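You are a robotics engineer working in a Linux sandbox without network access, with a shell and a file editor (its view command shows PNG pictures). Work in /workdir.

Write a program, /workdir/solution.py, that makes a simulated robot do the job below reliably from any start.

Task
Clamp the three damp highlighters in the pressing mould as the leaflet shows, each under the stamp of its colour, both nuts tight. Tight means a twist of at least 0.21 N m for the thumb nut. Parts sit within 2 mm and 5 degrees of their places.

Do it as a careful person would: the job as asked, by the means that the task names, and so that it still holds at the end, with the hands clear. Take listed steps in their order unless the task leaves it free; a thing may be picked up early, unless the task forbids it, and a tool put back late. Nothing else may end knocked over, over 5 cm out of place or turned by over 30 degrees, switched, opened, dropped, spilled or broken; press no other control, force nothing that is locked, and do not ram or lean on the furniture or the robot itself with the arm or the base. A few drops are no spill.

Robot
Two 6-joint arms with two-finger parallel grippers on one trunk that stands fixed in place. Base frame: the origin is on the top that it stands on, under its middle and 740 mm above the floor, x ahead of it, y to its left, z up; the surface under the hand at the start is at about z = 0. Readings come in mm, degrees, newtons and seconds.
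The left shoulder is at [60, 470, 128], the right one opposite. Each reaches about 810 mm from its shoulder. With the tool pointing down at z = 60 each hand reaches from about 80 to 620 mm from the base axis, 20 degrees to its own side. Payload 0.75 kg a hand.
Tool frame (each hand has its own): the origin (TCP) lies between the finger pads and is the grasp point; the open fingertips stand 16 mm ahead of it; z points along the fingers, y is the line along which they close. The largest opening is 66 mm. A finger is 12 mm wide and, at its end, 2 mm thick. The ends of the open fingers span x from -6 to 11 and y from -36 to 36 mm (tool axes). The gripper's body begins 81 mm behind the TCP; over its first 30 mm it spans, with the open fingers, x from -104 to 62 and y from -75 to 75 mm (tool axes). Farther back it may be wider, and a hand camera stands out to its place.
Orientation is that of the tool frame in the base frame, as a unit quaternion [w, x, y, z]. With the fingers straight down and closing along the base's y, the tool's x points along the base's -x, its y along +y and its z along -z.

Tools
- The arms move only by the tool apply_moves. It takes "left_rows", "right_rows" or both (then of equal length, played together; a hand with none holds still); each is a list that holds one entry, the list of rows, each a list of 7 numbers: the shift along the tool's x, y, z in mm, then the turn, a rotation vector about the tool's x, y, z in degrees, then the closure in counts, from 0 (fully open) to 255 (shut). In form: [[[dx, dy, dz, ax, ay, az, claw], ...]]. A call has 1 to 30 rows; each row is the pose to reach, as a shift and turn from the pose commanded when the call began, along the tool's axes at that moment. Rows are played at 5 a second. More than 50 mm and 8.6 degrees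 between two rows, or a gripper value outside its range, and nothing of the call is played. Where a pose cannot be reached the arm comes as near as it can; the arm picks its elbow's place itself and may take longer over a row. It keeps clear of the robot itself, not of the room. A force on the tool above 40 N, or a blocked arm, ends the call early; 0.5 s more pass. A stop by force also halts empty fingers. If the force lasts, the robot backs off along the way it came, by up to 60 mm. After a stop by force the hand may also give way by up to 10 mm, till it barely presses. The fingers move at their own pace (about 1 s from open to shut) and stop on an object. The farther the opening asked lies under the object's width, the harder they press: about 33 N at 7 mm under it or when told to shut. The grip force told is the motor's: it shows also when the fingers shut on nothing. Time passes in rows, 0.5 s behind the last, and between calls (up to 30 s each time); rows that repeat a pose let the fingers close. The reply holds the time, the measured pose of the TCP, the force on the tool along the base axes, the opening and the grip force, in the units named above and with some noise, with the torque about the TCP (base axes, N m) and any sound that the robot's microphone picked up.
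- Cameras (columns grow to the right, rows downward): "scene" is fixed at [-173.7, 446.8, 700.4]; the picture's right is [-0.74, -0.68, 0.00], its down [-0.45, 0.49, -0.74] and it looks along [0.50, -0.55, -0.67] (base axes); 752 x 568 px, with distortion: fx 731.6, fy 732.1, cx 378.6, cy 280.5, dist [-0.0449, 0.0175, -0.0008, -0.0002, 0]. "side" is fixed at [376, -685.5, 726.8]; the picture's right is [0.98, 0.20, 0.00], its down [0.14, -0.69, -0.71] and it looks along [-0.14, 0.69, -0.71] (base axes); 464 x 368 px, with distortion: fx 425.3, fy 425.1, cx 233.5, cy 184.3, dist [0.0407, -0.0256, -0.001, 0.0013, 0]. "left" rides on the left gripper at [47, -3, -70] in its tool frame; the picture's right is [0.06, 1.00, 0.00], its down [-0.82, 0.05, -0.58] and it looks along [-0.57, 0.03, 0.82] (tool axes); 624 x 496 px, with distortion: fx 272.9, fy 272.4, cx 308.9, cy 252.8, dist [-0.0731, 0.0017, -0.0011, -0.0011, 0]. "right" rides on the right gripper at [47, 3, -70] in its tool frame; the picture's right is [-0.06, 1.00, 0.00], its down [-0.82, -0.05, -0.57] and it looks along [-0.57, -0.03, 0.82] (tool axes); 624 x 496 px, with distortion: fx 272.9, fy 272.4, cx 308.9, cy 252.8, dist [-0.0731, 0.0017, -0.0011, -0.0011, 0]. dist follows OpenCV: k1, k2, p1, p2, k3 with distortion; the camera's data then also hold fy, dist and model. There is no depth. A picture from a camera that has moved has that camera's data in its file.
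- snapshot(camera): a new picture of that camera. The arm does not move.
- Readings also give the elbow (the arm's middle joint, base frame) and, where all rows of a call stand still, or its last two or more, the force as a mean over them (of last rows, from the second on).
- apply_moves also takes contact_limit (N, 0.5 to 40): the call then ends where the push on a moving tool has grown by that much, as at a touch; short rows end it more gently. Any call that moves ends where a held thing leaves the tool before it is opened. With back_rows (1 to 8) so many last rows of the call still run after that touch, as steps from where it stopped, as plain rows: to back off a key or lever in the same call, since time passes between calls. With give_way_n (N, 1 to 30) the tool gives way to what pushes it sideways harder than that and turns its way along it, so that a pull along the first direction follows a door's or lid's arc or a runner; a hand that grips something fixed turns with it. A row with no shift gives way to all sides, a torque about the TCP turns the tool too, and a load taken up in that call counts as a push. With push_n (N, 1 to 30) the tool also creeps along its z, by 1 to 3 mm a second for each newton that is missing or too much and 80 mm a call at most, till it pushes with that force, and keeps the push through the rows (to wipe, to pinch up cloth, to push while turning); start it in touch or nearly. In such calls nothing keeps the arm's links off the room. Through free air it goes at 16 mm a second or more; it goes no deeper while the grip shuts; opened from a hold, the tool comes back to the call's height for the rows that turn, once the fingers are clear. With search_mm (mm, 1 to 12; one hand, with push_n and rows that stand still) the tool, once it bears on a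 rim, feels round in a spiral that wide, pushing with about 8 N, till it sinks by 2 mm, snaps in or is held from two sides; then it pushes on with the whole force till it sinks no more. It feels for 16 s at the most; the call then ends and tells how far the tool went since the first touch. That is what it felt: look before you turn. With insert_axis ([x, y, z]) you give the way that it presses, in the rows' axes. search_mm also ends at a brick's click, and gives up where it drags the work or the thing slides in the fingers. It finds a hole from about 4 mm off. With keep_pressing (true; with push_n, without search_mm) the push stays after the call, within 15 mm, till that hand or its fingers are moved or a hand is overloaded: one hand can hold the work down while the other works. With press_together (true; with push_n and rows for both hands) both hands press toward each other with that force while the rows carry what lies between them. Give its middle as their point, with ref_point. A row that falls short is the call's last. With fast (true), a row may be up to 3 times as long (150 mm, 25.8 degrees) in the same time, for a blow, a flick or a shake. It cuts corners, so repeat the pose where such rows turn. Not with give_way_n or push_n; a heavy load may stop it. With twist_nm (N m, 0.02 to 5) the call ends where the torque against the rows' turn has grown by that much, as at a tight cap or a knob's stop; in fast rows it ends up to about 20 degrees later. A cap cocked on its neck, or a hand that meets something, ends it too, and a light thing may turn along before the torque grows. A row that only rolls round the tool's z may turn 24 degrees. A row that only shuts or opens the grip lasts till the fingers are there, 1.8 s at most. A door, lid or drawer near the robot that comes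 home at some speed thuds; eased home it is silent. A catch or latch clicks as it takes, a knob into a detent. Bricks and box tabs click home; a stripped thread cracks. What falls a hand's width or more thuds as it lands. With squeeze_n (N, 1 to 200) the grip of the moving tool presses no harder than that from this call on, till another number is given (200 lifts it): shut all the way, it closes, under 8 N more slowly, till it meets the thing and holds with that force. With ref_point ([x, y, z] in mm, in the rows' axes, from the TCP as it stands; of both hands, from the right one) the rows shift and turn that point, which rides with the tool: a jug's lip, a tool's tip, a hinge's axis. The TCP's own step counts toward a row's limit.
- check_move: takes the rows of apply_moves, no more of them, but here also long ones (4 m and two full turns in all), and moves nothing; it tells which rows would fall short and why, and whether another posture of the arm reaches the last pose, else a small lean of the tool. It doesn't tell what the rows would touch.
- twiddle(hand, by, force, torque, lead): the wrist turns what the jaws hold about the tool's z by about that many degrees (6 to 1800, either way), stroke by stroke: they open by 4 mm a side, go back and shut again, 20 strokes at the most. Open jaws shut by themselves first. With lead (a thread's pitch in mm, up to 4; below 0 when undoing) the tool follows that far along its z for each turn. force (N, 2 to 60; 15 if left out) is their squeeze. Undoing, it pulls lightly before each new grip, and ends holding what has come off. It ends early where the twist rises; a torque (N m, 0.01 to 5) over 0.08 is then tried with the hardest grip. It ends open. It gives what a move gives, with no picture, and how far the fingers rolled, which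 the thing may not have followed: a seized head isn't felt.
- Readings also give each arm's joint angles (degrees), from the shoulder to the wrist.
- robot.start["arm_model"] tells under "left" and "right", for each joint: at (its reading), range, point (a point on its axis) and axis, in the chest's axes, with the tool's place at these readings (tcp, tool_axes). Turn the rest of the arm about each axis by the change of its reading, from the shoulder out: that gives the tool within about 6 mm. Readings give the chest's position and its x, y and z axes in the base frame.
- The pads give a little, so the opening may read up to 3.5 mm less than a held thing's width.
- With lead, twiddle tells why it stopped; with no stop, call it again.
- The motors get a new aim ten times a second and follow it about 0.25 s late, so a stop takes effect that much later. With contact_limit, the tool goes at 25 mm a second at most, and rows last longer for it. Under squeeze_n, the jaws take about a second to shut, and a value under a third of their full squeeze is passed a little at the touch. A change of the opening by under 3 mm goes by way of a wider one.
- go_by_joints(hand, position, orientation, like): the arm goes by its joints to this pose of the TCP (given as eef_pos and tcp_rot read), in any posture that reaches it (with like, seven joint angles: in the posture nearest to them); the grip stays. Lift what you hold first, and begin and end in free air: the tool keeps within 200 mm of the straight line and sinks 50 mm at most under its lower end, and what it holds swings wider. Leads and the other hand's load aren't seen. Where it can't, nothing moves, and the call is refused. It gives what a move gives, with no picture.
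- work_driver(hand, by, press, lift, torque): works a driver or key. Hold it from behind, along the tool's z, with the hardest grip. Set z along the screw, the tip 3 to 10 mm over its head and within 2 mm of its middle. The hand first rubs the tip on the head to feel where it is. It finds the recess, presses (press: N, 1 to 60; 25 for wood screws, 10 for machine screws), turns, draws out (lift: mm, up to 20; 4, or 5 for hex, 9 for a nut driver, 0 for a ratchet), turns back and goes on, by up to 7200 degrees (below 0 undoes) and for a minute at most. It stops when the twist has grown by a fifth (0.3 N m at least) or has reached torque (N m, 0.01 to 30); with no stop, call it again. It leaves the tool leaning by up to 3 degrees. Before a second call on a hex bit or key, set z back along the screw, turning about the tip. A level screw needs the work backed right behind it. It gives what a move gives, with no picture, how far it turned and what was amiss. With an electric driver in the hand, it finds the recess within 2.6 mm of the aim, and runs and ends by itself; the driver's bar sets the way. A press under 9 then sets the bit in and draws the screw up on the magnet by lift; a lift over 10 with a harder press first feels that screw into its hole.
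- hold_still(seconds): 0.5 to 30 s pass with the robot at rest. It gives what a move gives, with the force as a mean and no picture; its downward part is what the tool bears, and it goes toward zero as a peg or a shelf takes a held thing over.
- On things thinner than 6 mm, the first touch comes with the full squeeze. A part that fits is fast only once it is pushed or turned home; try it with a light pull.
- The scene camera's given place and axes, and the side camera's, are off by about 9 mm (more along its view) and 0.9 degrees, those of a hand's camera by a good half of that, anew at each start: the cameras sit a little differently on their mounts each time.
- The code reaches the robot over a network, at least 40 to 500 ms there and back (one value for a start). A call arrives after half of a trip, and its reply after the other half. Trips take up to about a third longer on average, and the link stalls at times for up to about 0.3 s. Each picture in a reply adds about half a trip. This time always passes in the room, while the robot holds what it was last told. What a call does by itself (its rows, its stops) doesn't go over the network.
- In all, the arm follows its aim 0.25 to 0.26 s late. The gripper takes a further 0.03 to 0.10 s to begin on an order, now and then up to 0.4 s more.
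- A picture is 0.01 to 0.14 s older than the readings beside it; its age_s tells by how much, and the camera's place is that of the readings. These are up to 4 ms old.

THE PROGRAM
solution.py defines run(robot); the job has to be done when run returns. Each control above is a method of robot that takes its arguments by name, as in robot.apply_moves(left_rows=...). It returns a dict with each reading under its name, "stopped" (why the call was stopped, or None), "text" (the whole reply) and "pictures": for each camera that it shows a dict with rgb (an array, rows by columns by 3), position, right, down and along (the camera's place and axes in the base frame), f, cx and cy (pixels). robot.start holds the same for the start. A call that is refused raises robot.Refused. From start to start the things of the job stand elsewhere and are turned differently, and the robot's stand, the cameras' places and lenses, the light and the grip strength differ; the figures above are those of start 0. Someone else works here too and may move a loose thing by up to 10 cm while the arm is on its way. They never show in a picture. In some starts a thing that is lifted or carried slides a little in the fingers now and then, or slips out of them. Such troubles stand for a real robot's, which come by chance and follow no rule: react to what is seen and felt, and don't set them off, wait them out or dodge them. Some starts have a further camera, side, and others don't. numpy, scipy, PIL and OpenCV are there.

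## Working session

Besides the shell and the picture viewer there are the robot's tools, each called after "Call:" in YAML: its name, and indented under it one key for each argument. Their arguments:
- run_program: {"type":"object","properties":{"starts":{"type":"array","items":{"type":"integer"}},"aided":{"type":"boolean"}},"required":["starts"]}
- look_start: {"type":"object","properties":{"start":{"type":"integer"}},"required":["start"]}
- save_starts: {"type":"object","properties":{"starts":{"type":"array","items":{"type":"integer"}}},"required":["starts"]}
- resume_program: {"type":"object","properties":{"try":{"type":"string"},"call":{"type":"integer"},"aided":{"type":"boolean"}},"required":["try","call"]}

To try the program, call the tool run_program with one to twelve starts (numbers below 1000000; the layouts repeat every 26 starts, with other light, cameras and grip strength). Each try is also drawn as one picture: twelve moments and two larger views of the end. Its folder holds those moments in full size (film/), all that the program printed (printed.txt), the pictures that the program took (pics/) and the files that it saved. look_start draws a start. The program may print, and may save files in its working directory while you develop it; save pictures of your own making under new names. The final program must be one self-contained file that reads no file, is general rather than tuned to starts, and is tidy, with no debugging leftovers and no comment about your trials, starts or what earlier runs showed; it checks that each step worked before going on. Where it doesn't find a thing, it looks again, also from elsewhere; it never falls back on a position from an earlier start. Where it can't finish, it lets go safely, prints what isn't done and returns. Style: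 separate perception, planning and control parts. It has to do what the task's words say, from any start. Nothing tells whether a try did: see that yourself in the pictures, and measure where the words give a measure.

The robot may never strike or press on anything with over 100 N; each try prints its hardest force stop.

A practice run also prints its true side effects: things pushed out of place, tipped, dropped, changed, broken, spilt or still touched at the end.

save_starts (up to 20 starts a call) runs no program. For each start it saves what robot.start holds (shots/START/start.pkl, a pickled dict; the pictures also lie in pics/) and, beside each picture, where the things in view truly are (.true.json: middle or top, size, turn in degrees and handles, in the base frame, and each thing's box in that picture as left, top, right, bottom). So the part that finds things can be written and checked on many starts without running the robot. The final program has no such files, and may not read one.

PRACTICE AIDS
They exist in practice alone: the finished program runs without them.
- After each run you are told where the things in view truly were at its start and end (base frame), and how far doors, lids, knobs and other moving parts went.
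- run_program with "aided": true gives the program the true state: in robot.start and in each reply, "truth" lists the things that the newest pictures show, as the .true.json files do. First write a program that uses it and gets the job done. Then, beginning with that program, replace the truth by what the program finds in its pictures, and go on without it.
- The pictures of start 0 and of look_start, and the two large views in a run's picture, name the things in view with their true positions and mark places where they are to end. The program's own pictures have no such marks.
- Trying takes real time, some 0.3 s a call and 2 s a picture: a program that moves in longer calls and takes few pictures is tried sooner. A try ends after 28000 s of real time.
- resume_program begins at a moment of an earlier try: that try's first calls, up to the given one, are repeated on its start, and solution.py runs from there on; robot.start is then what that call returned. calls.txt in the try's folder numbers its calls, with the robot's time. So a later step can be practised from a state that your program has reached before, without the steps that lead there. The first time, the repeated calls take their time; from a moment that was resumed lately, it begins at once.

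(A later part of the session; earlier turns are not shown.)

View /workdir/runs/023_start203/film.png

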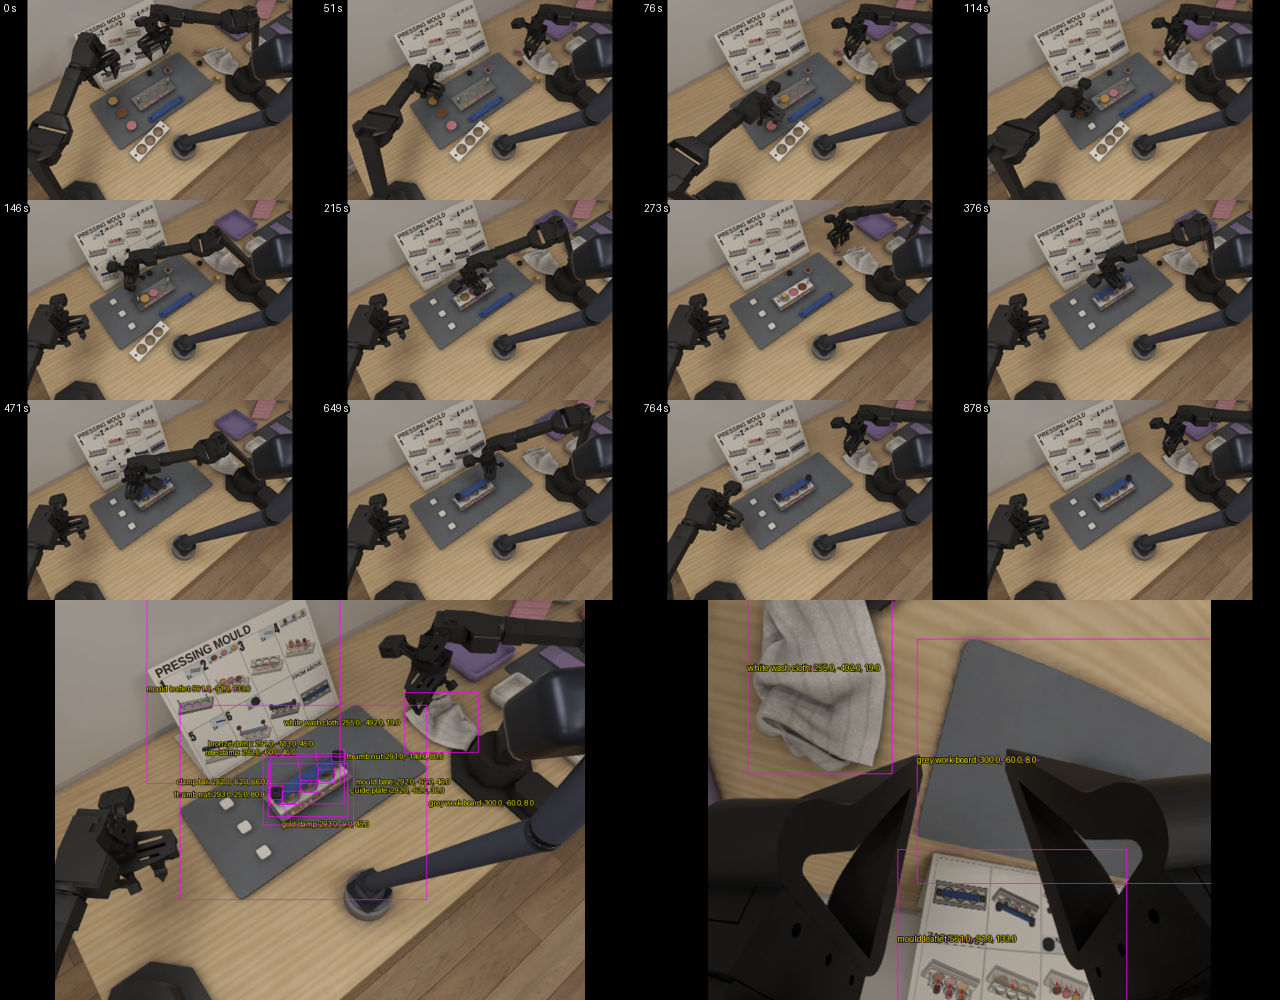

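View /workdir/runs/023_start213/film.png

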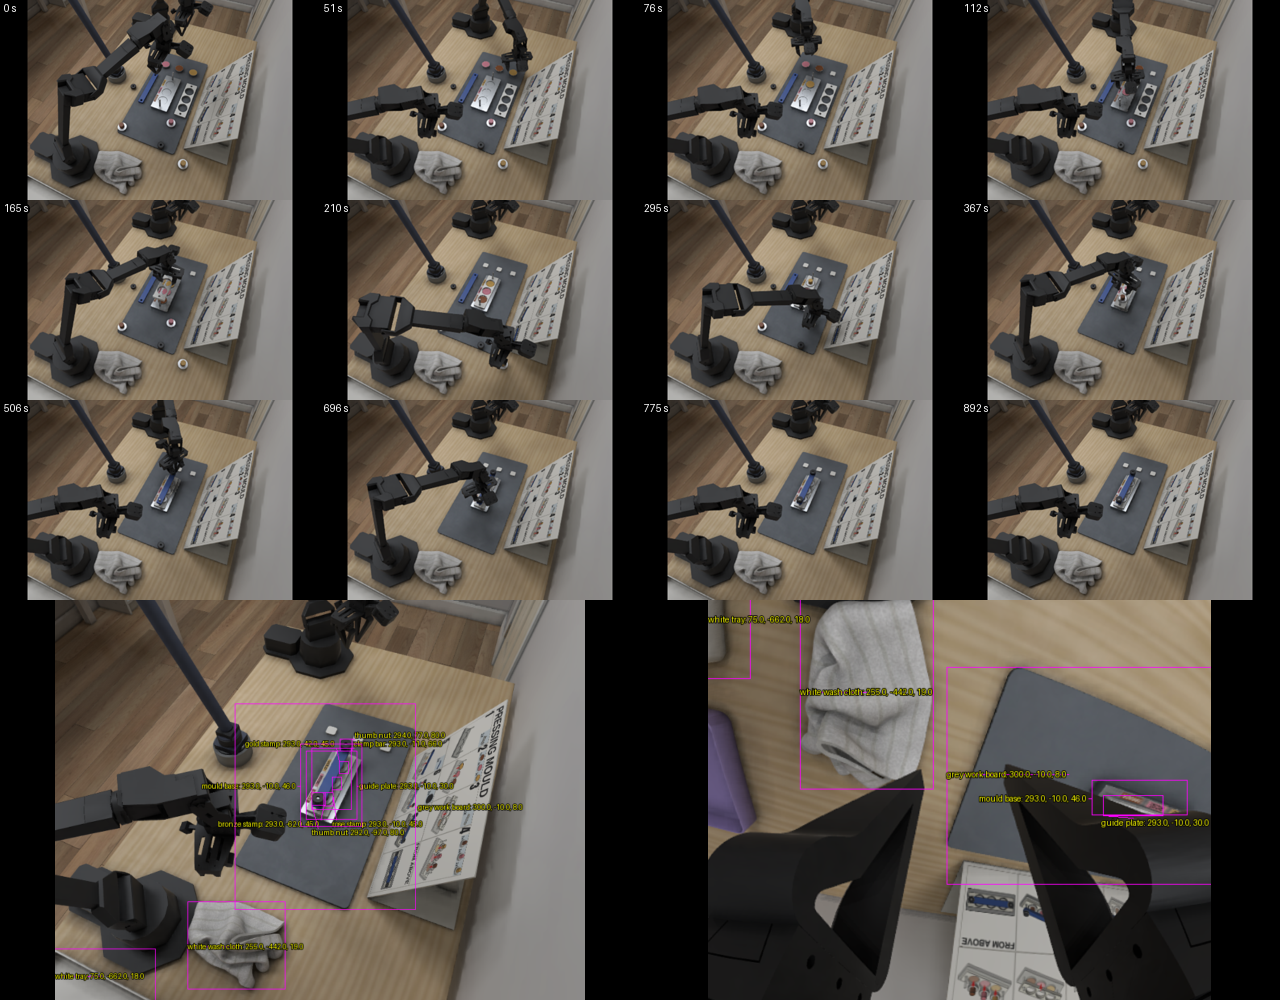

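View /workdir/runs/023_start200/film.png

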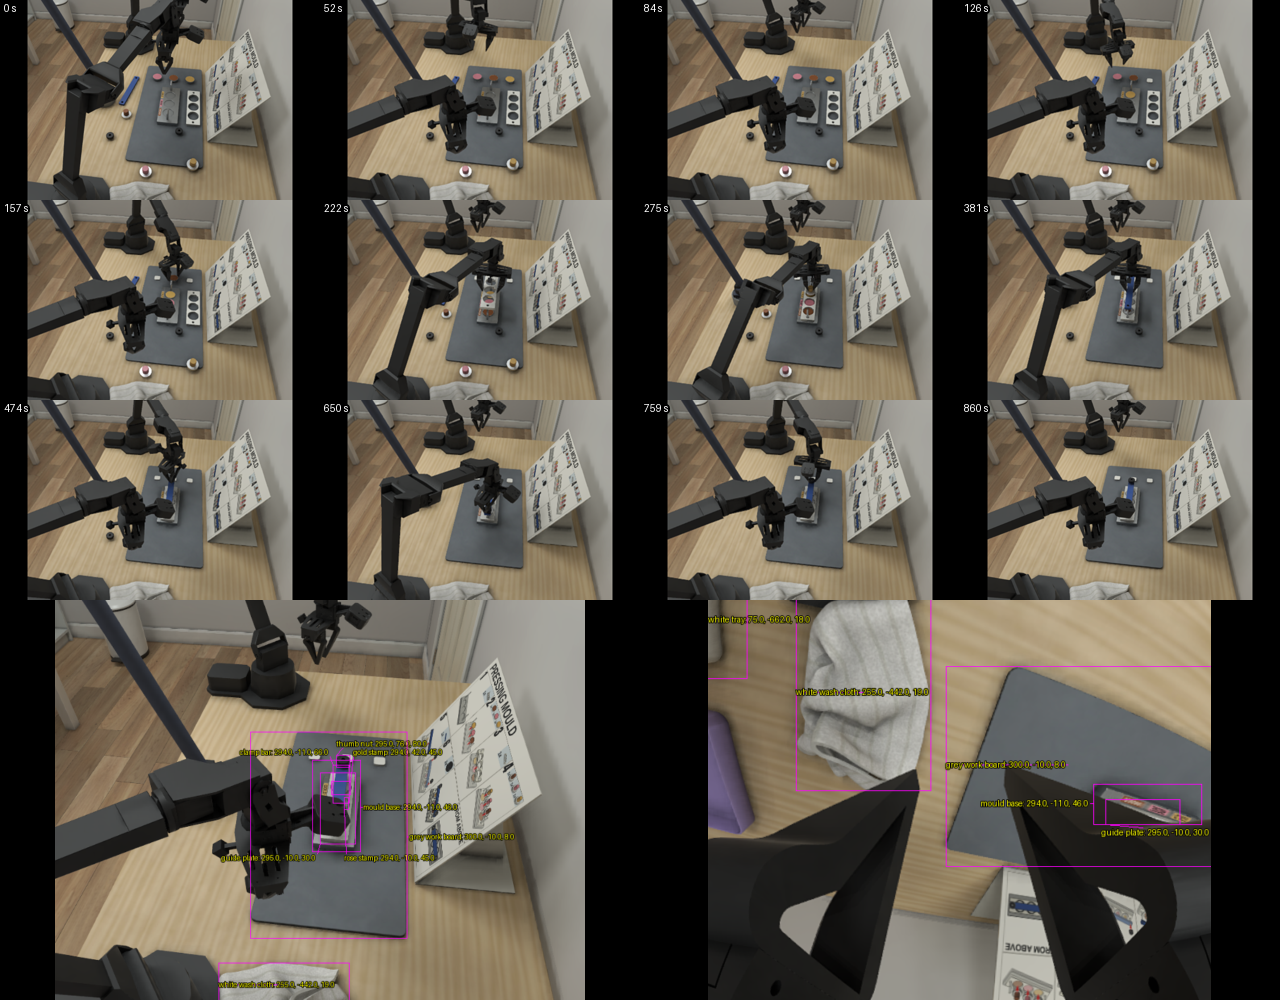

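```bash
cd /workdir; for s in 200 201 202 203 204 205 206 207 209 211 213 215; do echo "== $s"; cat runs/023_start$s/printed.txt | cut -c1-220 | head -30; done
```

```text
== 200
Done: the mould is clamped.
== 201
stopped in row 10 (left hand): the held thing left the tool; the commanded pose is now the measured one
Done: the mould is clamped.
== 202
Done: the mould is clamped.
== 203
the clamp bar is not where it was
Done: the mould is clamped.
== 204
stopped in row 11 (left hand): the held thing left the tool; the commanded pose is now the measured one
stopped in row 9 (right hand): the held thing left the tool; the commanded pose is now the measured one
Done: the mould is clamped.
== 205
Done: the mould is clamped.
== 206
the bronze stamp has moved
Done: the mould is clamped.
== 207
the second nut has moved
Done: the mould is clamped.
== 209
stopped in row 8 (right hand): the held thing left the tool; the commanded pose is now the measured one
Done: the mould is clamped.
== 211
Done: the mould is clamped.
== 213
stopped in row 9 (right hand): the held thing left the tool; the commanded pose is now the measured one
the second nut is not seen on its stud
Done: the mould is clamped.
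== 215
stopped in row 8 (left hand): the held thing left the tool; the commanded pose is now the measured one
Done: the mould is clamped.
```

```bash
cd /workdir; wc -l runs/023_start213/calls.txt; ls runs/023_start213/pics | grep png | tr '\n' ' '; echo; cut -c1-200 runs/023_start213/calls.txt | awk 'NR>200' | head -230
```

```text
593 runs/023_start213/calls.txt
000_left.png 000_right.png 000_scene.png 000_side.png 002_left.png 005_left.png 007_left.png 011_right.png 014_right.png 016_right.png 022_left.png 025_left.png 031_left.png 034_left.png 036_left.png 041_left.png 045_left.png 047_left.png 056_left.png 059_left.png 061_left.png 076_left.png 080_left.png 082_left.png 088_left.png 091_left.png 093_left.png 101_left.png 106_right.png 108_right.png 114_right.png 117_right.png 119_right.png 124_right.png 127_right.png 133_right.png 135_right.png 139_right.png 150_right.png 154_right.png 156_right.png 162_right.png 168_right.png 171_right.png 174_right.png 184_right.png 186_right.png 188_right.png 201_right.png 207_right.png 210_right.png 212_right.png 221_right.png 223_right.png 225_right.png 230_right.png 233_right.png 236_right.png 244_right.png 248_right.png 250_right.png 255_right.png 257_right.png 259_right.png 264_right.png 266_right.png 273_right.png 277_right.png 281_right.png 283_right.png 289_right.png 291_right.png 293_right.png 297_right.png 303_right.png 307_left.png 310_left.png 317_left.png 319_left.png 321_left.png 326_left.png 328_left.png 332_left.png 337_left.png 360_left.png 382_left.png 387_right.png 390_right.png 396_right.png 398_right.png 400_right.png 404_right.png 412_right.png 439_right.png 453_right.png 457_right.png 487_right.png 522_left.png 549_left.png 571_right.png 597_right.png 601_right.png 618_left.png 633_right.png 
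201 312.8 s apply_moves
202 314.4 s apply_moves
203 314.6 s snapshot
204 315.9 s apply_moves
205 317.1 s apply_moves
206 318.2 s apply_moves
207 319.4 s apply_moves
208 320.5 s apply_moves
209 321.6 s apply_moves
210 323.8 s apply_moves
211 324.0 s snapshot
212 325.5 s apply_moves
213 329.1 s apply_moves
214 329.4 s snapshot
215 331.2 s apply_moves
216 331.4 s snapshot
217 333.2 s apply_moves
218 335.6 s apply_moves
219 337.2 s apply_moves
220 338.5 s apply_moves
221 338.8 s snapshot
222 344.2 s apply_moves
223 344.5 s snapshot
224 346.0 s apply_moves
225 346.2 s snapshot
226 347.8 s apply_moves
227 349.0 s apply_moves
228 350.5 s apply_moves
229 350.7 s snapshot
230 352.5 s apply_moves
231 352.7 s snapshot
232 354.2 s apply_moves
233 355.4 s apply_moves
234 356.5 s apply_moves
235 357.6 s apply_moves
236 358.8 s apply_moves
237 360.6 s apply_moves
238 360.8 s snapshot
239 362.1 s apply_moves
240 363.3 s apply_moves
241 365.4 s apply_moves
242 365.7 s snapshot
243 367.1 s apply_moves
244 369.4 s apply_moves
245 369.6 s snapshot
246 371.2 s apply_moves
247 371.4 s snapshot
248 373.2 s apply_moves
249 374.8 s apply_moves
250 376.2 s apply_moves
251 377.3 s apply_moves
252 378.7 s apply_moves
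253 378.9 s snapshot
254 382.8 s apply_moves
255 383.0 s snapshot
256 384.6 s apply_moves
257 384.8 s snapshot
258 386.1 s apply_moves
259 387.9 s apply_moves
260 388.1 s snapshot
261 390.1 s apply_moves
262 391.6 s apply_moves
263 392.8 s apply_moves
264 394.7 s apply_moves
265 396.5 s apply_moves
266 396.7 s snapshot
267 401.5 s apply_moves
268 402.6 s apply_moves
269 407.6 s apply_moves
270 407.8 s snapshot
271 409.8 s apply_moves
272 410.0 s snapshot
273 411.9 s apply_moves
274 413.9 s apply_moves
275 415.1 s apply_moves
276 416.2 s apply_moves
277 417.7 s apply_moves
278 419.1 s apply_moves
279 419.3 s snapshot
280 424.9 s apply_moves
281 425.1 s snapshot
282 426.8 s apply_moves
283 427.0 s snapshot
284 428.6 s apply_moves
285 429.7 s apply_moves
286 431.5 s apply_moves
287 431.7 s snapshot
288 433.2 s apply_moves
289 433.5 s snapshot
290 434.8 s apply_moves
291 436.0 s apply_moves
292 437.5 s apply_moves
293 437.8 s snapshot
294 439.1 s apply_moves
295 441.1 s apply_moves
296 442.0 s apply_moves
297 443.1 s apply_moves
298 443.4 s snapshot
299 446.9 s apply_moves
300 448.1 s apply_moves
301 449.8 s apply_moves
302 453.6 s apply_moves
303 454.5 s apply_moves
304 455.6 s apply_moves
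305 459.0 s apply_moves
306 460.1 s apply_moves
307 461.3 s apply_moves
308 463.0 s apply_moves
309 466.8 s apply_moves
310 467.7 s apply_moves
311 468.9 s apply_moves
312 472.3 s apply_moves
313 473.4 s apply_moves
314 474.6 s apply_moves
315 476.3 s apply_moves
316 480.1 s apply_moves
317 481.0 s apply_moves
318 482.1 s apply_moves
319 482.4 s snapshot
320 485.9 s apply_moves
321 487.1 s apply_moves
322 488.2 s apply_moves
323 489.8 s apply_moves
324 493.5 s apply_moves
325 494.5 s apply_moves
326 495.6 s apply_moves
327 498.9 s apply_moves
328 500.1 s apply_moves
329 501.8 s apply_moves
330 505.6 s apply_moves
331 506.5 s apply_moves
332 507.7 s apply_moves
333 511.0 s apply_moves
334 512.1 s apply_moves
335 513.3 s apply_moves
336 515.0 s apply_moves
337 517.2 s apply_moves
338 518.6 s apply_moves
339 519.7 s apply_moves
340 520.0 s snapshot
341 522.2 s apply_moves
342 526.0 s apply_moves
343 527.2 s apply_moves
344 530.4 s apply_moves
345 530.7 s snapshot
346 532.5 s apply_moves
347 532.7 s snapshot
348 534.4 s apply_moves
349 536.3 s apply_moves
350 537.5 s apply_moves
351 539.2 s apply_moves
352 540.6 s apply_moves
353 540.8 s snapshot
354 547.7 s apply_moves
355 547.9 s snapshot
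356 549.5 s apply_moves
357 549.7 s snapshot
358 551.3 s apply_moves
359 552.4 s apply_moves
360 554.2 s apply_moves
361 554.4 s snapshot
362 555.7 s apply_moves
363 556.9 s apply_moves
364 558.5 s apply_moves
365 561.1 s apply_moves
366 562.0 s apply_moves
367 563.1 s apply_moves
368 563.4 s snapshot
369 566.9 s apply_moves
370 568.1 s apply_moves
371 569.3 s apply_moves
372 570.5 s apply_moves
373 571.6 s apply_moves
374 572.8 s apply_moves
375 574.0 s apply_moves
376 575.1 s apply_moves
377 576.7 s apply_moves
378 580.4 s apply_moves
379 581.3 s apply_moves
380 582.5 s apply_moves
381 585.8 s apply_moves
382 586.9 s apply_moves
383 588.1 s apply_moves
384 589.8 s apply_moves
385 593.6 s apply_moves
386 594.5 s apply_moves
387 595.7 s apply_moves
388 599.1 s apply_moves
389 600.2 s apply_moves
390 602.0 s apply_moves
391 605.7 s apply_moves
392 606.6 s apply_moves
393 607.8 s apply_moves
394 608.0 s snapshot
395 611.6 s apply_moves
396 612.8 s apply_moves
397 614.5 s apply_moves
398 618.2 s apply_moves
399 619.2 s apply_moves
400 620.3 s apply_moves
401 623.7 s apply_moves
402 624.8 s apply_moves
403 626.5 s apply_moves
404 629.3 s apply_moves
405 630.2 s apply_moves
406 631.8 s apply_moves
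407 632.1 s snapshot
408 634.2 s apply_moves
409 635.2 s apply_moves
410 637.5 s apply_moves
411 637.8 s snapshot
412 639.8 s apply_moves
413 641.5 s apply_moves
414 643.7 s apply_moves
415 645.0 s apply_moves
416 646.2 s apply_moves
417 647.3 s apply_moves
418 648.5 s apply_moves
419 650.0 s apply_moves
420 650.9 s apply_moves
421 651.9 s apply_moves
422 652.8 s apply_moves
423 653.8 s apply_moves
424 655.0 s apply_moves
425 656.1 s apply_moves
426 657.2 s apply_moves
427 658.5 s apply_moves
428 659.6 s apply_moves
429 660.8 s apply_moves
430 661.7 s apply_moves
```

```bash
cd /workdir; grep -n "not seen on its stud" -B60 -A25 src/h_job.py | head -190
```

```text
(no output)
```

```bash
cd /workdir; grep -n "its stud" solution.py; ls src; wc -l src/*; cat src/h_job.py
```

```text
1729:        """Brings the held part a little way on to its studs or into its well."""
1796:            raise Setback("the " + nut.name + " is not seen on its stud")
1821:            raise Setback("the " + nut.name + " was missed on its stud")
1837:        """Turns a nut that rests on its stud, bearing lightly on it."""
a_geom.py
b_shapes.py
c_vision.py
d_scene.py
e_plan.py
f_control.py
g_skills.py
h_job.py
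  144 src/a_geom.py
  306 src/b_shapes.py
  350 src/c_vision.py
  260 src/d_scene.py
  307 src/e_plan.py
  223 src/f_control.py
  304 src/g_skills.py
  218 src/h_job.py
 2112 total


# --------------------------------------------------------------------------------------
# The job
# --------------------------------------------------------------------------------------

OVERVIEWS = {"left": [(330, 170, 250, 0), (300, 130, 170, -80), (170, 170, 250, 0)],
             "right": [(340, -260, 250, 0), (300, -110, 170, 80), (170, -250, 250, 0)]}
FURTHER_VIEWS = {"left": [(380, 60, 200, -30), (250, 250, 220, 60), (230, 100, 220, -130)],
                 "right": [(400, -330, 200, -40), (260, -330, 230, -100), (250, -140, 220, 150)]}
PARKED = {"left": (220, 330, 200, -20), "right": (220, -330, 200, 20)}
CLEAR_OF_BAR = BAR_TOP + 2.2
CLEAR_HEIGHT = 130.0   # of the tool, with the fingertips over all the work
TIME_LIMIT = 3600.0


class Job:
    def __init__(self, robot):
        self.link, self.scene = Link(robot), Scene(robot.start)
        self.planner = Planner(self.scene)
        self.hands = {name: NutHand(self.link, eye, self.planner)
                      for name, eye in self.scene.eyes.items()}
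        self.steps, self.active = assembly_steps(self.scene), self.hands["right"]
        self.current, self.tight = self.steps[0], False

    def park(self, name):
        hand, goal = self.hands[name], tool_pose(*PARKED[name])
        if distance(hand.tool(), goal) > 30:
            hand.travel(goal)

    def use(self, name):
        """The hand of that name, with the other one out of its way."""
        self.park(HANDS[1 - HANDS.index(name)])
        self.active = self.hands[name]
        return self.active

    def tour(self, views):
        pictures = []
        for name, hand in self.hands.items():
            for view in views[name]:
                hand.move([tool_pose(*view)], 32.0)
                pictures.append(hand.picture())
            hand.move([tool_pose(*PARKED[name])], 32.0)
        return pictures

    def survey(self):
        scene, start = self.scene, self.link.reply
        pictures = [Picture(scene.eyes[name], start["pictures"][name], start) for name in HANDS]
        pictures += self.tour(OVERVIEWS)
        if not scene.calibrate(pictures):
            pictures += self.tour(FURTHER_VIEWS)
            if not scene.calibrate(pictures):
                raise Failure("the mould was not found")
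        scene.survey(pictures)
        if len(scene.known()) < len(scene.parts) + 2:
            self.resurvey(FURTHER_VIEWS)

    def resurvey(self, views):
        for name in HANDS:
            self.park(name)
        pictures = self.tour(views)
        for picture in pictures:
            self.scene.register(picture)
        self.scene.survey(pictures)

    def search(self, part):
        """Looks for a part round the hand that last had to do with it, then everywhere."""
        scene, hand = self.scene, self.active
        place = hand.tool()
        for turn in (0, 70, -70):
            heading = self.planner.bearing(hand.hand, place[:3, 3]) + turn
            view = tool_pose(*place[:2, 3], 165, heading) @ pose((20, 0, 0))
            hand.travel(self.planner.within_reach(hand.hand, view))
            if scene.find_near(part, [hand.look()], place):
                return
        for views in (OVERVIEWS, FURTHER_VIEWS):
            self.resurvey(views)
            if part.pose is not None:
                return
        raise Failure("the " + part.name + " was not found")

    def free_hand(self, step):
        """Puts down what the hand still holds, and brings it up, open and empty."""
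        hand, part = self.active, step.part
        if hand.held and hand.holds(step):
            spot = self.planner.resting_place(step, hand.hand)
            try:
                if spot is not None:
                    return hand.set_down(step, spot)
            except Setback as setback:
                print(setback)
        if hand.held:
            if hand.holds(step):
                hand.touch_down()
            part.pose, part.holder, hand.held = None, None, None
        hand.set_opening(step.handling.opening)
        hand.rise(max(CLEAR_HEIGHT - hand.tool()[2, 3], 0))

    def is_seated(self, step, picture):
        scene, part = self.scene, step.part
        lying = scene.in_mould(part)
        part.pose = scene.mould.pose @ level_pose(*lying[:2, 3], step.seat[2, 3], yaw_of(lying))
        spread = (3, 3, 0.1, 0.1, 0.1, 2) if step.handling.firm else (3, 3, 2, 3, 3, 2)
        if scene.refine(part, [picture], spread, 4) < 0.55:
            part.pose = None
            return False
        beside, over = step.offsets(scene.in_mould(part))
        return beside < step.tolerance and over < 1.2 * len(step.feet) and tilt_of(part.pose) < 3

    def place(self, step):
        """One attempt: the part goes to its seat, or to a spot from where it can."""
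        part, is_nut = step.part, step.handling is NUT_GRIP
        if part.pose is None:
            self.search(part)
        name, grip, spot = self.planner.next_move(step)
        hand = self.use(name)
        hand.approach(step, grip)
        beside, over = step.offsets(self.scene.in_mould(part))
        if is_nut and beside < 6 and abs(over) < 9:
            hand.come_to_nut(part)
        elif not is_nut and beside < 3 and over < 3 and self.is_seated(step, hand.last_picture):
            return True
        elif part.pose is None:
            return False
        else:
            hand.take(step, grip)
            if spot is not None:
                hand.set_down(step, spot)
                return False
            hand.insert(step)
            if not is_nut:
                return self.is_seated(step, hand.let_go(step))
            part.pose, part.holder, hand.held = self.scene.mould.pose @ step.seat, None, None
            hand.start_thread(part)
        hand.run_down(part, CLEAR_OF_BAR)
        hand.leave_nut()
        return True

    def check_time(self):
        if self.link.reply["time_s"] > TIME_LIMIT:
            raise Failure("the time is up")

    def install(self, step):
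        self.current = step
        for _ in range(10):
            self.check_time()
            try:
                step.part.seated = self.place(step)
            except Setback as setback:
                print(setback)
                self.free_hand(step)
            if step.part.seated:
                return
        raise Failure("the " + step.part.name + " could not be seated")

    def visit(self, nut, skill, amount):
        """Uses a skill on a nut with the hand that reaches it best, anew after a setback."""
        tool = tool_pose(*nut.pose[:3, 3])
        name = max(HANDS, key=lambda hand: self.planner.spare_reach(hand, tool))
        for _ in range(4):
            self.check_time()
            try:
                self.use(name).come_to_nut(nut)
                return skill(self.active, nut, amount)
            except Setback as setback:
                print(setback)
            finally:
                self.active.leave_nut()
        raise Failure("the " + nut.name + " could not be tightened")

    def tighten(self):
        """Tightens the nuts by turns, till one that was tight has stayed so.

        The bar rocks on an outer stamp, so the nut that meets it first goes down too far by a
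        sixth of the other's gap; it is turned back by that much, and the bar ends level."""
        first, second = self.scene.nuts
        gap = max(self.scene.in_mould(first)[2, 3] - BAR_TOP, 0)
        self.visit(second, NutHand.meet_bar, min(30 + 360 * gap / 6 / PITCH, 240))
        self.visit(first, NutHand.screw, SNUG)
        for count, nut in enumerate([second, first] * 4):
            if self.visit(nut, NutHand.screw, TIGHT) < 35 and count > 1:
                break
        else:
            raise Failure("the nuts keep coming loose")
        for nut in self.scene.nuts:
            if abs(self.scene.in_mould(nut)[2, 3] - BAR_TOP) > 3:
                raise Failure("the " + nut.name + " is fast, but not down on the bar")
        self.tight = True

    def work(self):
        self.survey()
        for step in self.steps:
            self.install(step)
        self.tighten()

    def finish(self):
        """Leaves the hands empty and clear, and tells what is not done."""
        actions = [lambda name=name: self.park(name) for name in HANDS]
        if self.active.held or self.active.tool()[2, 3] < CLEAR_HEIGHT:
            actions.insert(0, lambda: self.free_hand(self.current))
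        for action in actions:
            try:
                action()
            except Setback as setback:
                print(setback)
        left = ["the " + part.name + " is not in its place"
                for part in self.scene.parts if not part.seated]
        left += [] if self.tight else ["the nuts are not tight"]
        print("Not done: " + "; ".join(left) if left else "Done: the mould is clamped.")


def run(robot):
    job = Job(robot)
    try:
        job.work()
    except Exception as trouble:   # whatever ends the work, the hands let go safely
        print("Stopped:", trouble)
    job.finish()
```

```bash
cd /workdir; python3 -c "
from PIL import Image, ImageDraw
names=['404_right','412_right','439_right','453_right','457_right','487_right','571_right','597_right','601_right']
W,H=624,496
im=Image.new('RGB',(W*3,H*3))
for i,n in enumerate(names):
    p=Image.open(f'runs/023_start213/pics/{n}.png').convert('RGB')
    ImageDraw.Draw(p).text((5,5),n,fill=(255,255,0))
    im.paste(p,((i%3)*W,(i//3)*H))
im.save('/tmp/m213.png')
"
```

```text
(no output)
```

View /tmp/m213.png

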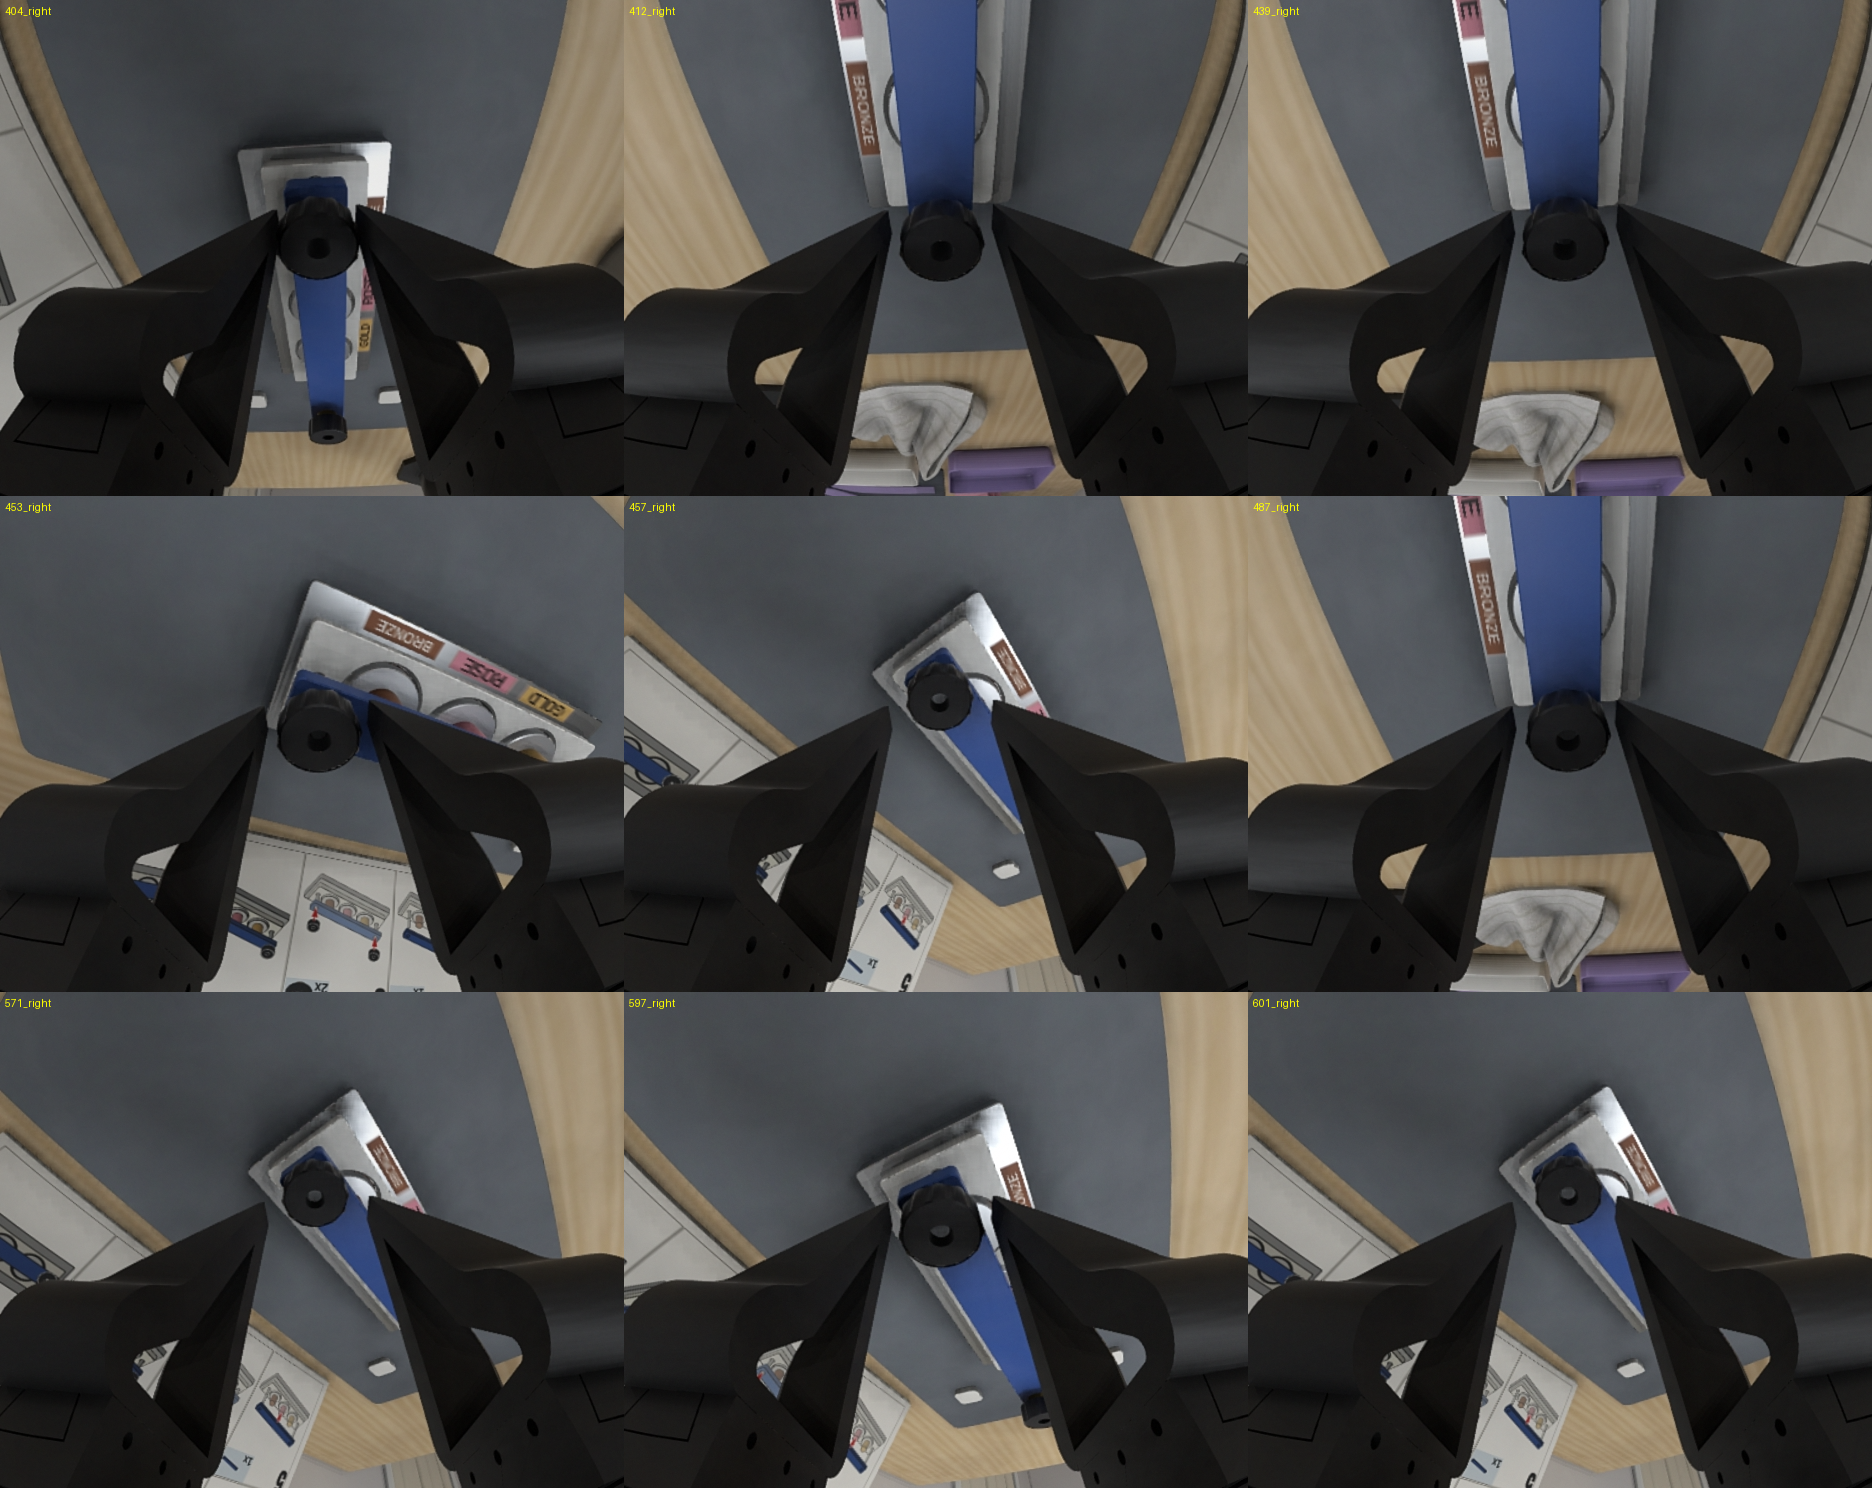

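```bash
cd /workdir; cat src/g_skills.py
```

```text
# --------------------------------------------------------------------------------------
# Control: the skills of a hand
# --------------------------------------------------------------------------------------

AIMS = ((0, 0), (0, 0), (0.7, 0), (-0.7, 0), (0, 0.7), (0, -0.7))   # round where a hole is expected


class Hand(Arm):
    """Each skill checks its result, and raises Setback where that is amiss."""

    def __init__(self, link, eye, planner):
        super().__init__(link, eye, planner)
        self.scene = planner.scene

    def look(self):
        picture = self.picture()
        self.scene.register(picture)
        return picture

    def holds(self, step):
        return abs(self.opening() + 1 - step.handling.width) < 4

    def rise(self, height):
        """Goes straight up, as far as the arm reaches."""
        tool = self.tool()
        for step in np.linspace(height, 0, 8):
            if self.planner.spare_reach(self.hand, shifted(tool, z=step)) > 6:
                break
        goals = [shifted(tool, z=step)]
        if step < height:
            goals.append(self.planner.within_reach(self.hand, shifted(tool, z=height)))
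        self.move(goals, 10)

    def grasp_pose(self, step, grip):
        """Where the tool takes the part as it now lies, with the fingertips off the ground."""
        part, opening = step.part, step.handling.opening
        frame = self.planner.best_turn(self.hand, part.pose, grip, step, opening, 35, 0.5)[1]
        if frame is None:
            raise Setback("the " + part.name + " lies out of this hand's reach")
        opening = self.planner.opening_for(step, frame @ grip)
        part.pose, points = frame, transform(frame @ grip, gripper_points(opening))
        lift = np.clip((self.scene.surface(points, part) + 1.2 - points[:, 2]).max(), 0, 2.5)
        return shifted(frame @ grip, z=lift)

    def approach(self, step, grip):
        """Comes to just over the part, making sure on the way where it lies."""
        scene, part = self.scene, step.part
        over = part.shape.height - step.handling.tip_height
        self.set_opening(step.handling.opening)
        self.travel(self.planner.within_reach(
            self.hand, shifted(self.grasp_pose(step, grip), z=over + 65)))
        pictures, expected = [self.look()], part.pose
        if scene.relocate(part, pictures) < 0.75:
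            if not scene.find_near(part, pictures, expected) or distance(part.pose, expected) > 25:
                raise Setback("the " + part.name + " is not where it was")
        self.travel(shifted(self.grasp_pose(step, grip), z=over + 14))
        pictures.append(self.look())
        if min(scene.relocate(part, pictures), scene.backing(part, pictures[1:])) < 0.6:
            part.pose = None
            raise Setback("the " + part.name + " has moved")

    def take(self, step, grip):
        """Takes up the part that the hand has approached."""
        part, goal = step.part, self.grasp_pose(step, grip)
        over = part.shape.height - step.handling.tip_height
        opening = self.planner.opening_for(step, part.pose @ grip)
        if opening < step.handling.opening:
            self.set_opening(opening)
        self.move([shifted(goal, z=over + 5)], 5)
        self.settle(shifted(goal, z=over + 5), FINGERTIP, 1.8, 3.0)
        self.move([shifted(goal, z=2)], 4, 0)
        if self.settle(goal, FINGERTIP, 0.9, 0.9, 0.1)[1] < 2.5:
            self.set_opening(0, step.handling.squeeze)
        if not self.holds(step):
            part.pose = None
            raise Setback("the " + part.name + " was missed")
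        part.pose, part.holder, part.seated = inverse(self.tool()) @ part.pose, self.hand, False
        part.pose[1, 3], self.held = 0.0, part   # the pads have centred it
        self.rise(14)
        self.watch(step)

    def watch(self, step):
        """Checks that the part is still held, and sees how it sits between the pads."""
        if not self.holds(step):
            raise Setback("the " + step.part.name + " has slipped out")
        if self.scene.relocate_held(step.part, self.look(), step.handling.firm) < 0.45:
            raise Setback("the " + step.part.name + " has shifted in the fingers")

    def over(self, step, frame, rise):
        """The equal of a frame that the held part is best brought to."""
        best = self.planner.best_turn(self.hand, frame, inverse(step.part.pose), step,
                                      step.handling.width + 8, rise)[1]
        if best is None:
            raise Setback("the " + step.part.name + " cannot be put there as it is held")
        return best

    def let_go(self, step):
        """Opens, rises clear and looks at the part where it has come to lie."""
        part = step.part
        if self.held:
            part.pose, part.holder, self.held = self.tool() @ part.pose, None, None
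        self.set_opening(step.handling.width + 9)
        self.rise(part.shape.height - step.handling.tip_height + 25)
        return self.look()

    def touch_down(self):
        """Lowers the hand till what it holds meets something."""
        goal = self.tool()
        for _ in range(int((goal[2, 3] - FINGERTIP[2]) / 5)):
            goal = shifted(goal, z=-5)
            if not self.move([goal], 3, 0) or difference(self.tool(), goal)[2] > 4:
                break
        self.relax()

    def set_down(self, step, spot):
        part = step.part
        frame = self.over(step, spot, 15)
        self.travel(shifted(frame @ inverse(part.pose), z=14))
        if not self.holds(step):
            raise Setback("the " + part.name + " has slipped out")
        self.scene.relocate_held(part, self.look(), step.handling.firm)
        self.move([shifted(frame @ inverse(part.pose), z=4)], 5)
        self.settle(shifted(frame @ inverse(part.pose), z=0.3), part.pose[:3, 3], 3.0, 1.2, 0)
        if self.scene.relocate(part, [self.let_go(step)]) < 0.6:
            part.pose = None
            raise Setback("the " + part.name + " does not lie where it was put")

    def seat_pose(self, step, frame, height):
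        """The tool's pose for the held part at a height over its frame in the mould."""
        return shifted(self.scene.mould.pose @ frame @ inverse(step.part.pose), z=height)

    def held_offsets(self, step):
        self.watch(step)
        return step.offsets(inverse(self.scene.mould.pose) @ self.tool() @ step.part.pose)

    def enter(self, step, frame):
        """Brings the held part a little way on to its studs or into its well."""
        for aim in AIMS:
            aimed = shifted(frame, *aim)
            self.move([self.seat_pose(step, aimed, step.entry + 7)], 5)
            self.watch(step)
            point = step.part.pose[:3, 3]
            if step.entry < 4:
                return
            self.settle(self.seat_pose(step, aimed, step.entry + 3.5), point, 0.5, 1.5)
            self.nudge(self.seat_pose(step, aimed, step.entry - 4.5), point, True)
            if self.held_offsets(step)[1] < step.entry - 1.8:
                return
        raise Setback("the " + step.part.name + " does not go in")

    def insert(self, step):
        """Brings the held part to its seat; a pan is let go just over its shallow pocket."""
        part, mould = step.part, self.scene.mould
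        frame = inverse(mould.pose) @ self.over(step, mould.pose @ step.seat, step.entry + 14)
        self.travel(self.seat_pose(step, frame, step.entry + 14))
        self.watch(step)
        self.enter(step, frame)
        point = part.pose[:3, 3]
        for height in np.linspace(step.entry - 4.5, 8, 1 + int(step.entry / 14))[1:]:
            goal = self.seat_pose(step, frame, height)
            self.move([goal], 3, 0)
            if self.settle(goal, point, 1.2, 2.5, 0)[1] > 4:
                raise Setback("the " + part.name + " sticks on its way down")
        goal = self.seat_pose(step, frame, step.entry + 1.0 if step.entry < 4 else 0.5)
        if self.settle(goal, point, 0.45 * step.tolerance, 1.3, 0.1)[1] > 3:
            raise Setback("the " + part.name + " does not go all the way down")


ROLL_LIMIT = 150.0
NUT_FLATS = 28.3      # the opening with the pads on two flats; any less, and the nut is sliding out
NUT_OPENING = 38.5
LIGHT_SQUEEZE = 12
SNUG = 0.13           # N m
TIGHT = 0.31          # N m as read: the 0.21 asked for, the wrist's friction and a margin
TIGHT_ENOUGH = 0.27   # N m as read, where the pads slip before TIGHT is reached


class NutHand(Hand):
    """Turns the thumb nuts on their studs by rolling the wrist."""

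    def nut_pose(self, nut):
        """The tool's pose round a nut, with the wrist rolled as it is."""
        heading = yaw_of(self.tool() @ pose(turn=DOWN))
        return level_pose(*nut.pose[:3, 3], heading) @ grip_of(NUT_GRIP, 0)

    def release_nut(self):
        if self.opening() < NUT_OPENING - 3:
            self.relax()
            self.set_opening(NUT_OPENING)

    def gauge_nut(self, nut):
        """Lets go of a nut and sees how high its underside stands in the mould."""
        def on_stud(level):
            return self.scene.mould.pose @ pose((STUDS[int(x > 0)], 0, level))

        self.release_nut()
        x, _, expected = self.scene.in_mould(nut)[:3, 3]
        pictures = [self.look()]
        guesses = [(on_stud(expected + z), (0.3, 0.3, 2, 0.1, 0.1, 0.1)) for z in (0, 3, -3)]
        seen = self.scene.best_fit(nut, pictures, guesses, 3) > 0.5
        height = self.scene.in_mould(nut)[2, 3] if seen else expected
        nut.pose = on_stud(height)
        if not seen:
            raise Setback("the " + nut.name + " is not seen on its stud")
        return height

    def come_to_nut(self, nut):
        heading = self.planner.bearing(self.hand, nut.pose[:3, 3])
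        self.set_opening(NUT_OPENING)
        self.travel(level_pose(*nut.pose[:3, 3], heading) @ pose((0, 0, 30)) @ grip_of(NUT_GRIP, 0))
        self.gauge_nut(nut)
        self.settle(shifted(self.nut_pose(nut), z=22), FINGERTIP * UP, 2.0, 4.0)
        self.move([shifted(self.nut_pose(nut), z=2)], 6)

    def leave_nut(self):
        self.release_nut()
        self.rise(40)

    def regrip(self, nut, squeeze, roll=-ROLL_LIMIT):
        """Opens, rolls the wrist back and takes hold of the nut again."""
        self.release_nut()
        self.roll(roll - self.wrist_roll(), 24)
        goal = self.nut_pose(nut)
        self.move([goal])
        beside, over = self.settle(goal, FINGERTIP * UP, 0.7, 1.3)
        if beside < 2.0 and abs(over) < 2.6:
            self.set_opening(0, squeeze)
        if abs(self.opening() - NUT_FLATS - 0.5) > 2:
            raise Setback("the " + nut.name + " was missed on its stud")

    def turn_nut(self, nut, angle):
        """Rolls the wrist as far as it can; returns how far it went."""
        start = self.wrist_roll()
        if not self.roll(min(angle, ROLL_LIMIT - start), 20):
            raise Setback("the hand was stopped at the " + nut.name)
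        rolled = self.wrist_roll() - start
        nut.pose = shifted(nut.pose, z=-PITCH * rolled / 360)
        return rolled

    def twist(self):
        """The torque with which the nut resists."""
        return self.reading("moment")[2]

    def start_thread(self, nut):
        """Turns a nut that rests on its stud, bearing lightly on it."""
        self.nudge(shifted(self.tool(), z=-1.5), FINGERTIP, True)
        self.turn_nut(nut, 300)

    def run_down(self, nut, height):
        """Screws a nut down with long strokes till it is seen at this height, or meets the bar."""
        before = np.inf
        for _ in range(5):
            gap = self.gauge_nut(nut) - height
            if gap < 0.6:
                return
            if gap > before - 0.5:
                self.regrip(nut, LIGHT_SQUEEZE)
                self.start_thread(nut)
                gap -= PITCH
            for angle in np.diff(np.minimum([0, 300, 600, 900], gap / PITCH * 360)):
                if angle > 30:
                    self.regrip(nut, LIGHT_SQUEEZE)
                    self.turn_nut(nut, angle)
                    if self.twist() > SNUG:
                        return
            before = gap
        raise Setback("the " + nut.name + " does not go down its thread")

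    def stroke(self, nut, torque):
        """Turns in short steps toward a torque, till it is reached or the pads may be slipping.

        Returns how far the wrist rolled, and the highest torque that lasted for two steps."""
        angle, rolled, strained, twists, peak = 2.0, 0.0, 0.0, [0.0], 0.0
        narrowest = min(self.opening(), NUT_FLATS) - 0.6
        for _ in range(40):
            rolled += self.turn_nut(nut, angle)
            twists.append(self.twist())
            peak = max(peak, np.mean(twists[-2:]))
            strained += angle * (max(twists) > 0.2)
            if (peak >= torque or strained > 45 or self.opening() < narrowest
                    or self.wrist_roll() > ROLL_LIMIT - 3):
                break
            angle = min(2 * angle, np.clip((TIGHT - twists[-1]) / 0.012, 3, 20))
        return rolled, peak

    def screw(self, nut, torque):
        """Turns a nut till it resists with this torque; returns how far the wrist rolled."""
        total, near_misses = 0.0, 0
        for _ in range(8):
            self.regrip(nut, FULL_SQUEEZE)
            rolled, peak = self.stroke(nut, torque)
            total, near_misses = total + rolled, near_misses + (peak >= TIGHT_ENOUGH)
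            if peak >= torque or near_misses == 3:
                return total
            self.gauge_nut(nut)
        raise Setback("the " + nut.name + " does not get tight")

    def meet_bar(self, nut, back):
        """Screws a nut down till it bears on the bar, and back by an angle."""
        self.screw(nut, SNUG)
        self.regrip(nut, FULL_SQUEEZE, back / 2)
        self.turn_nut(nut, -back)
```

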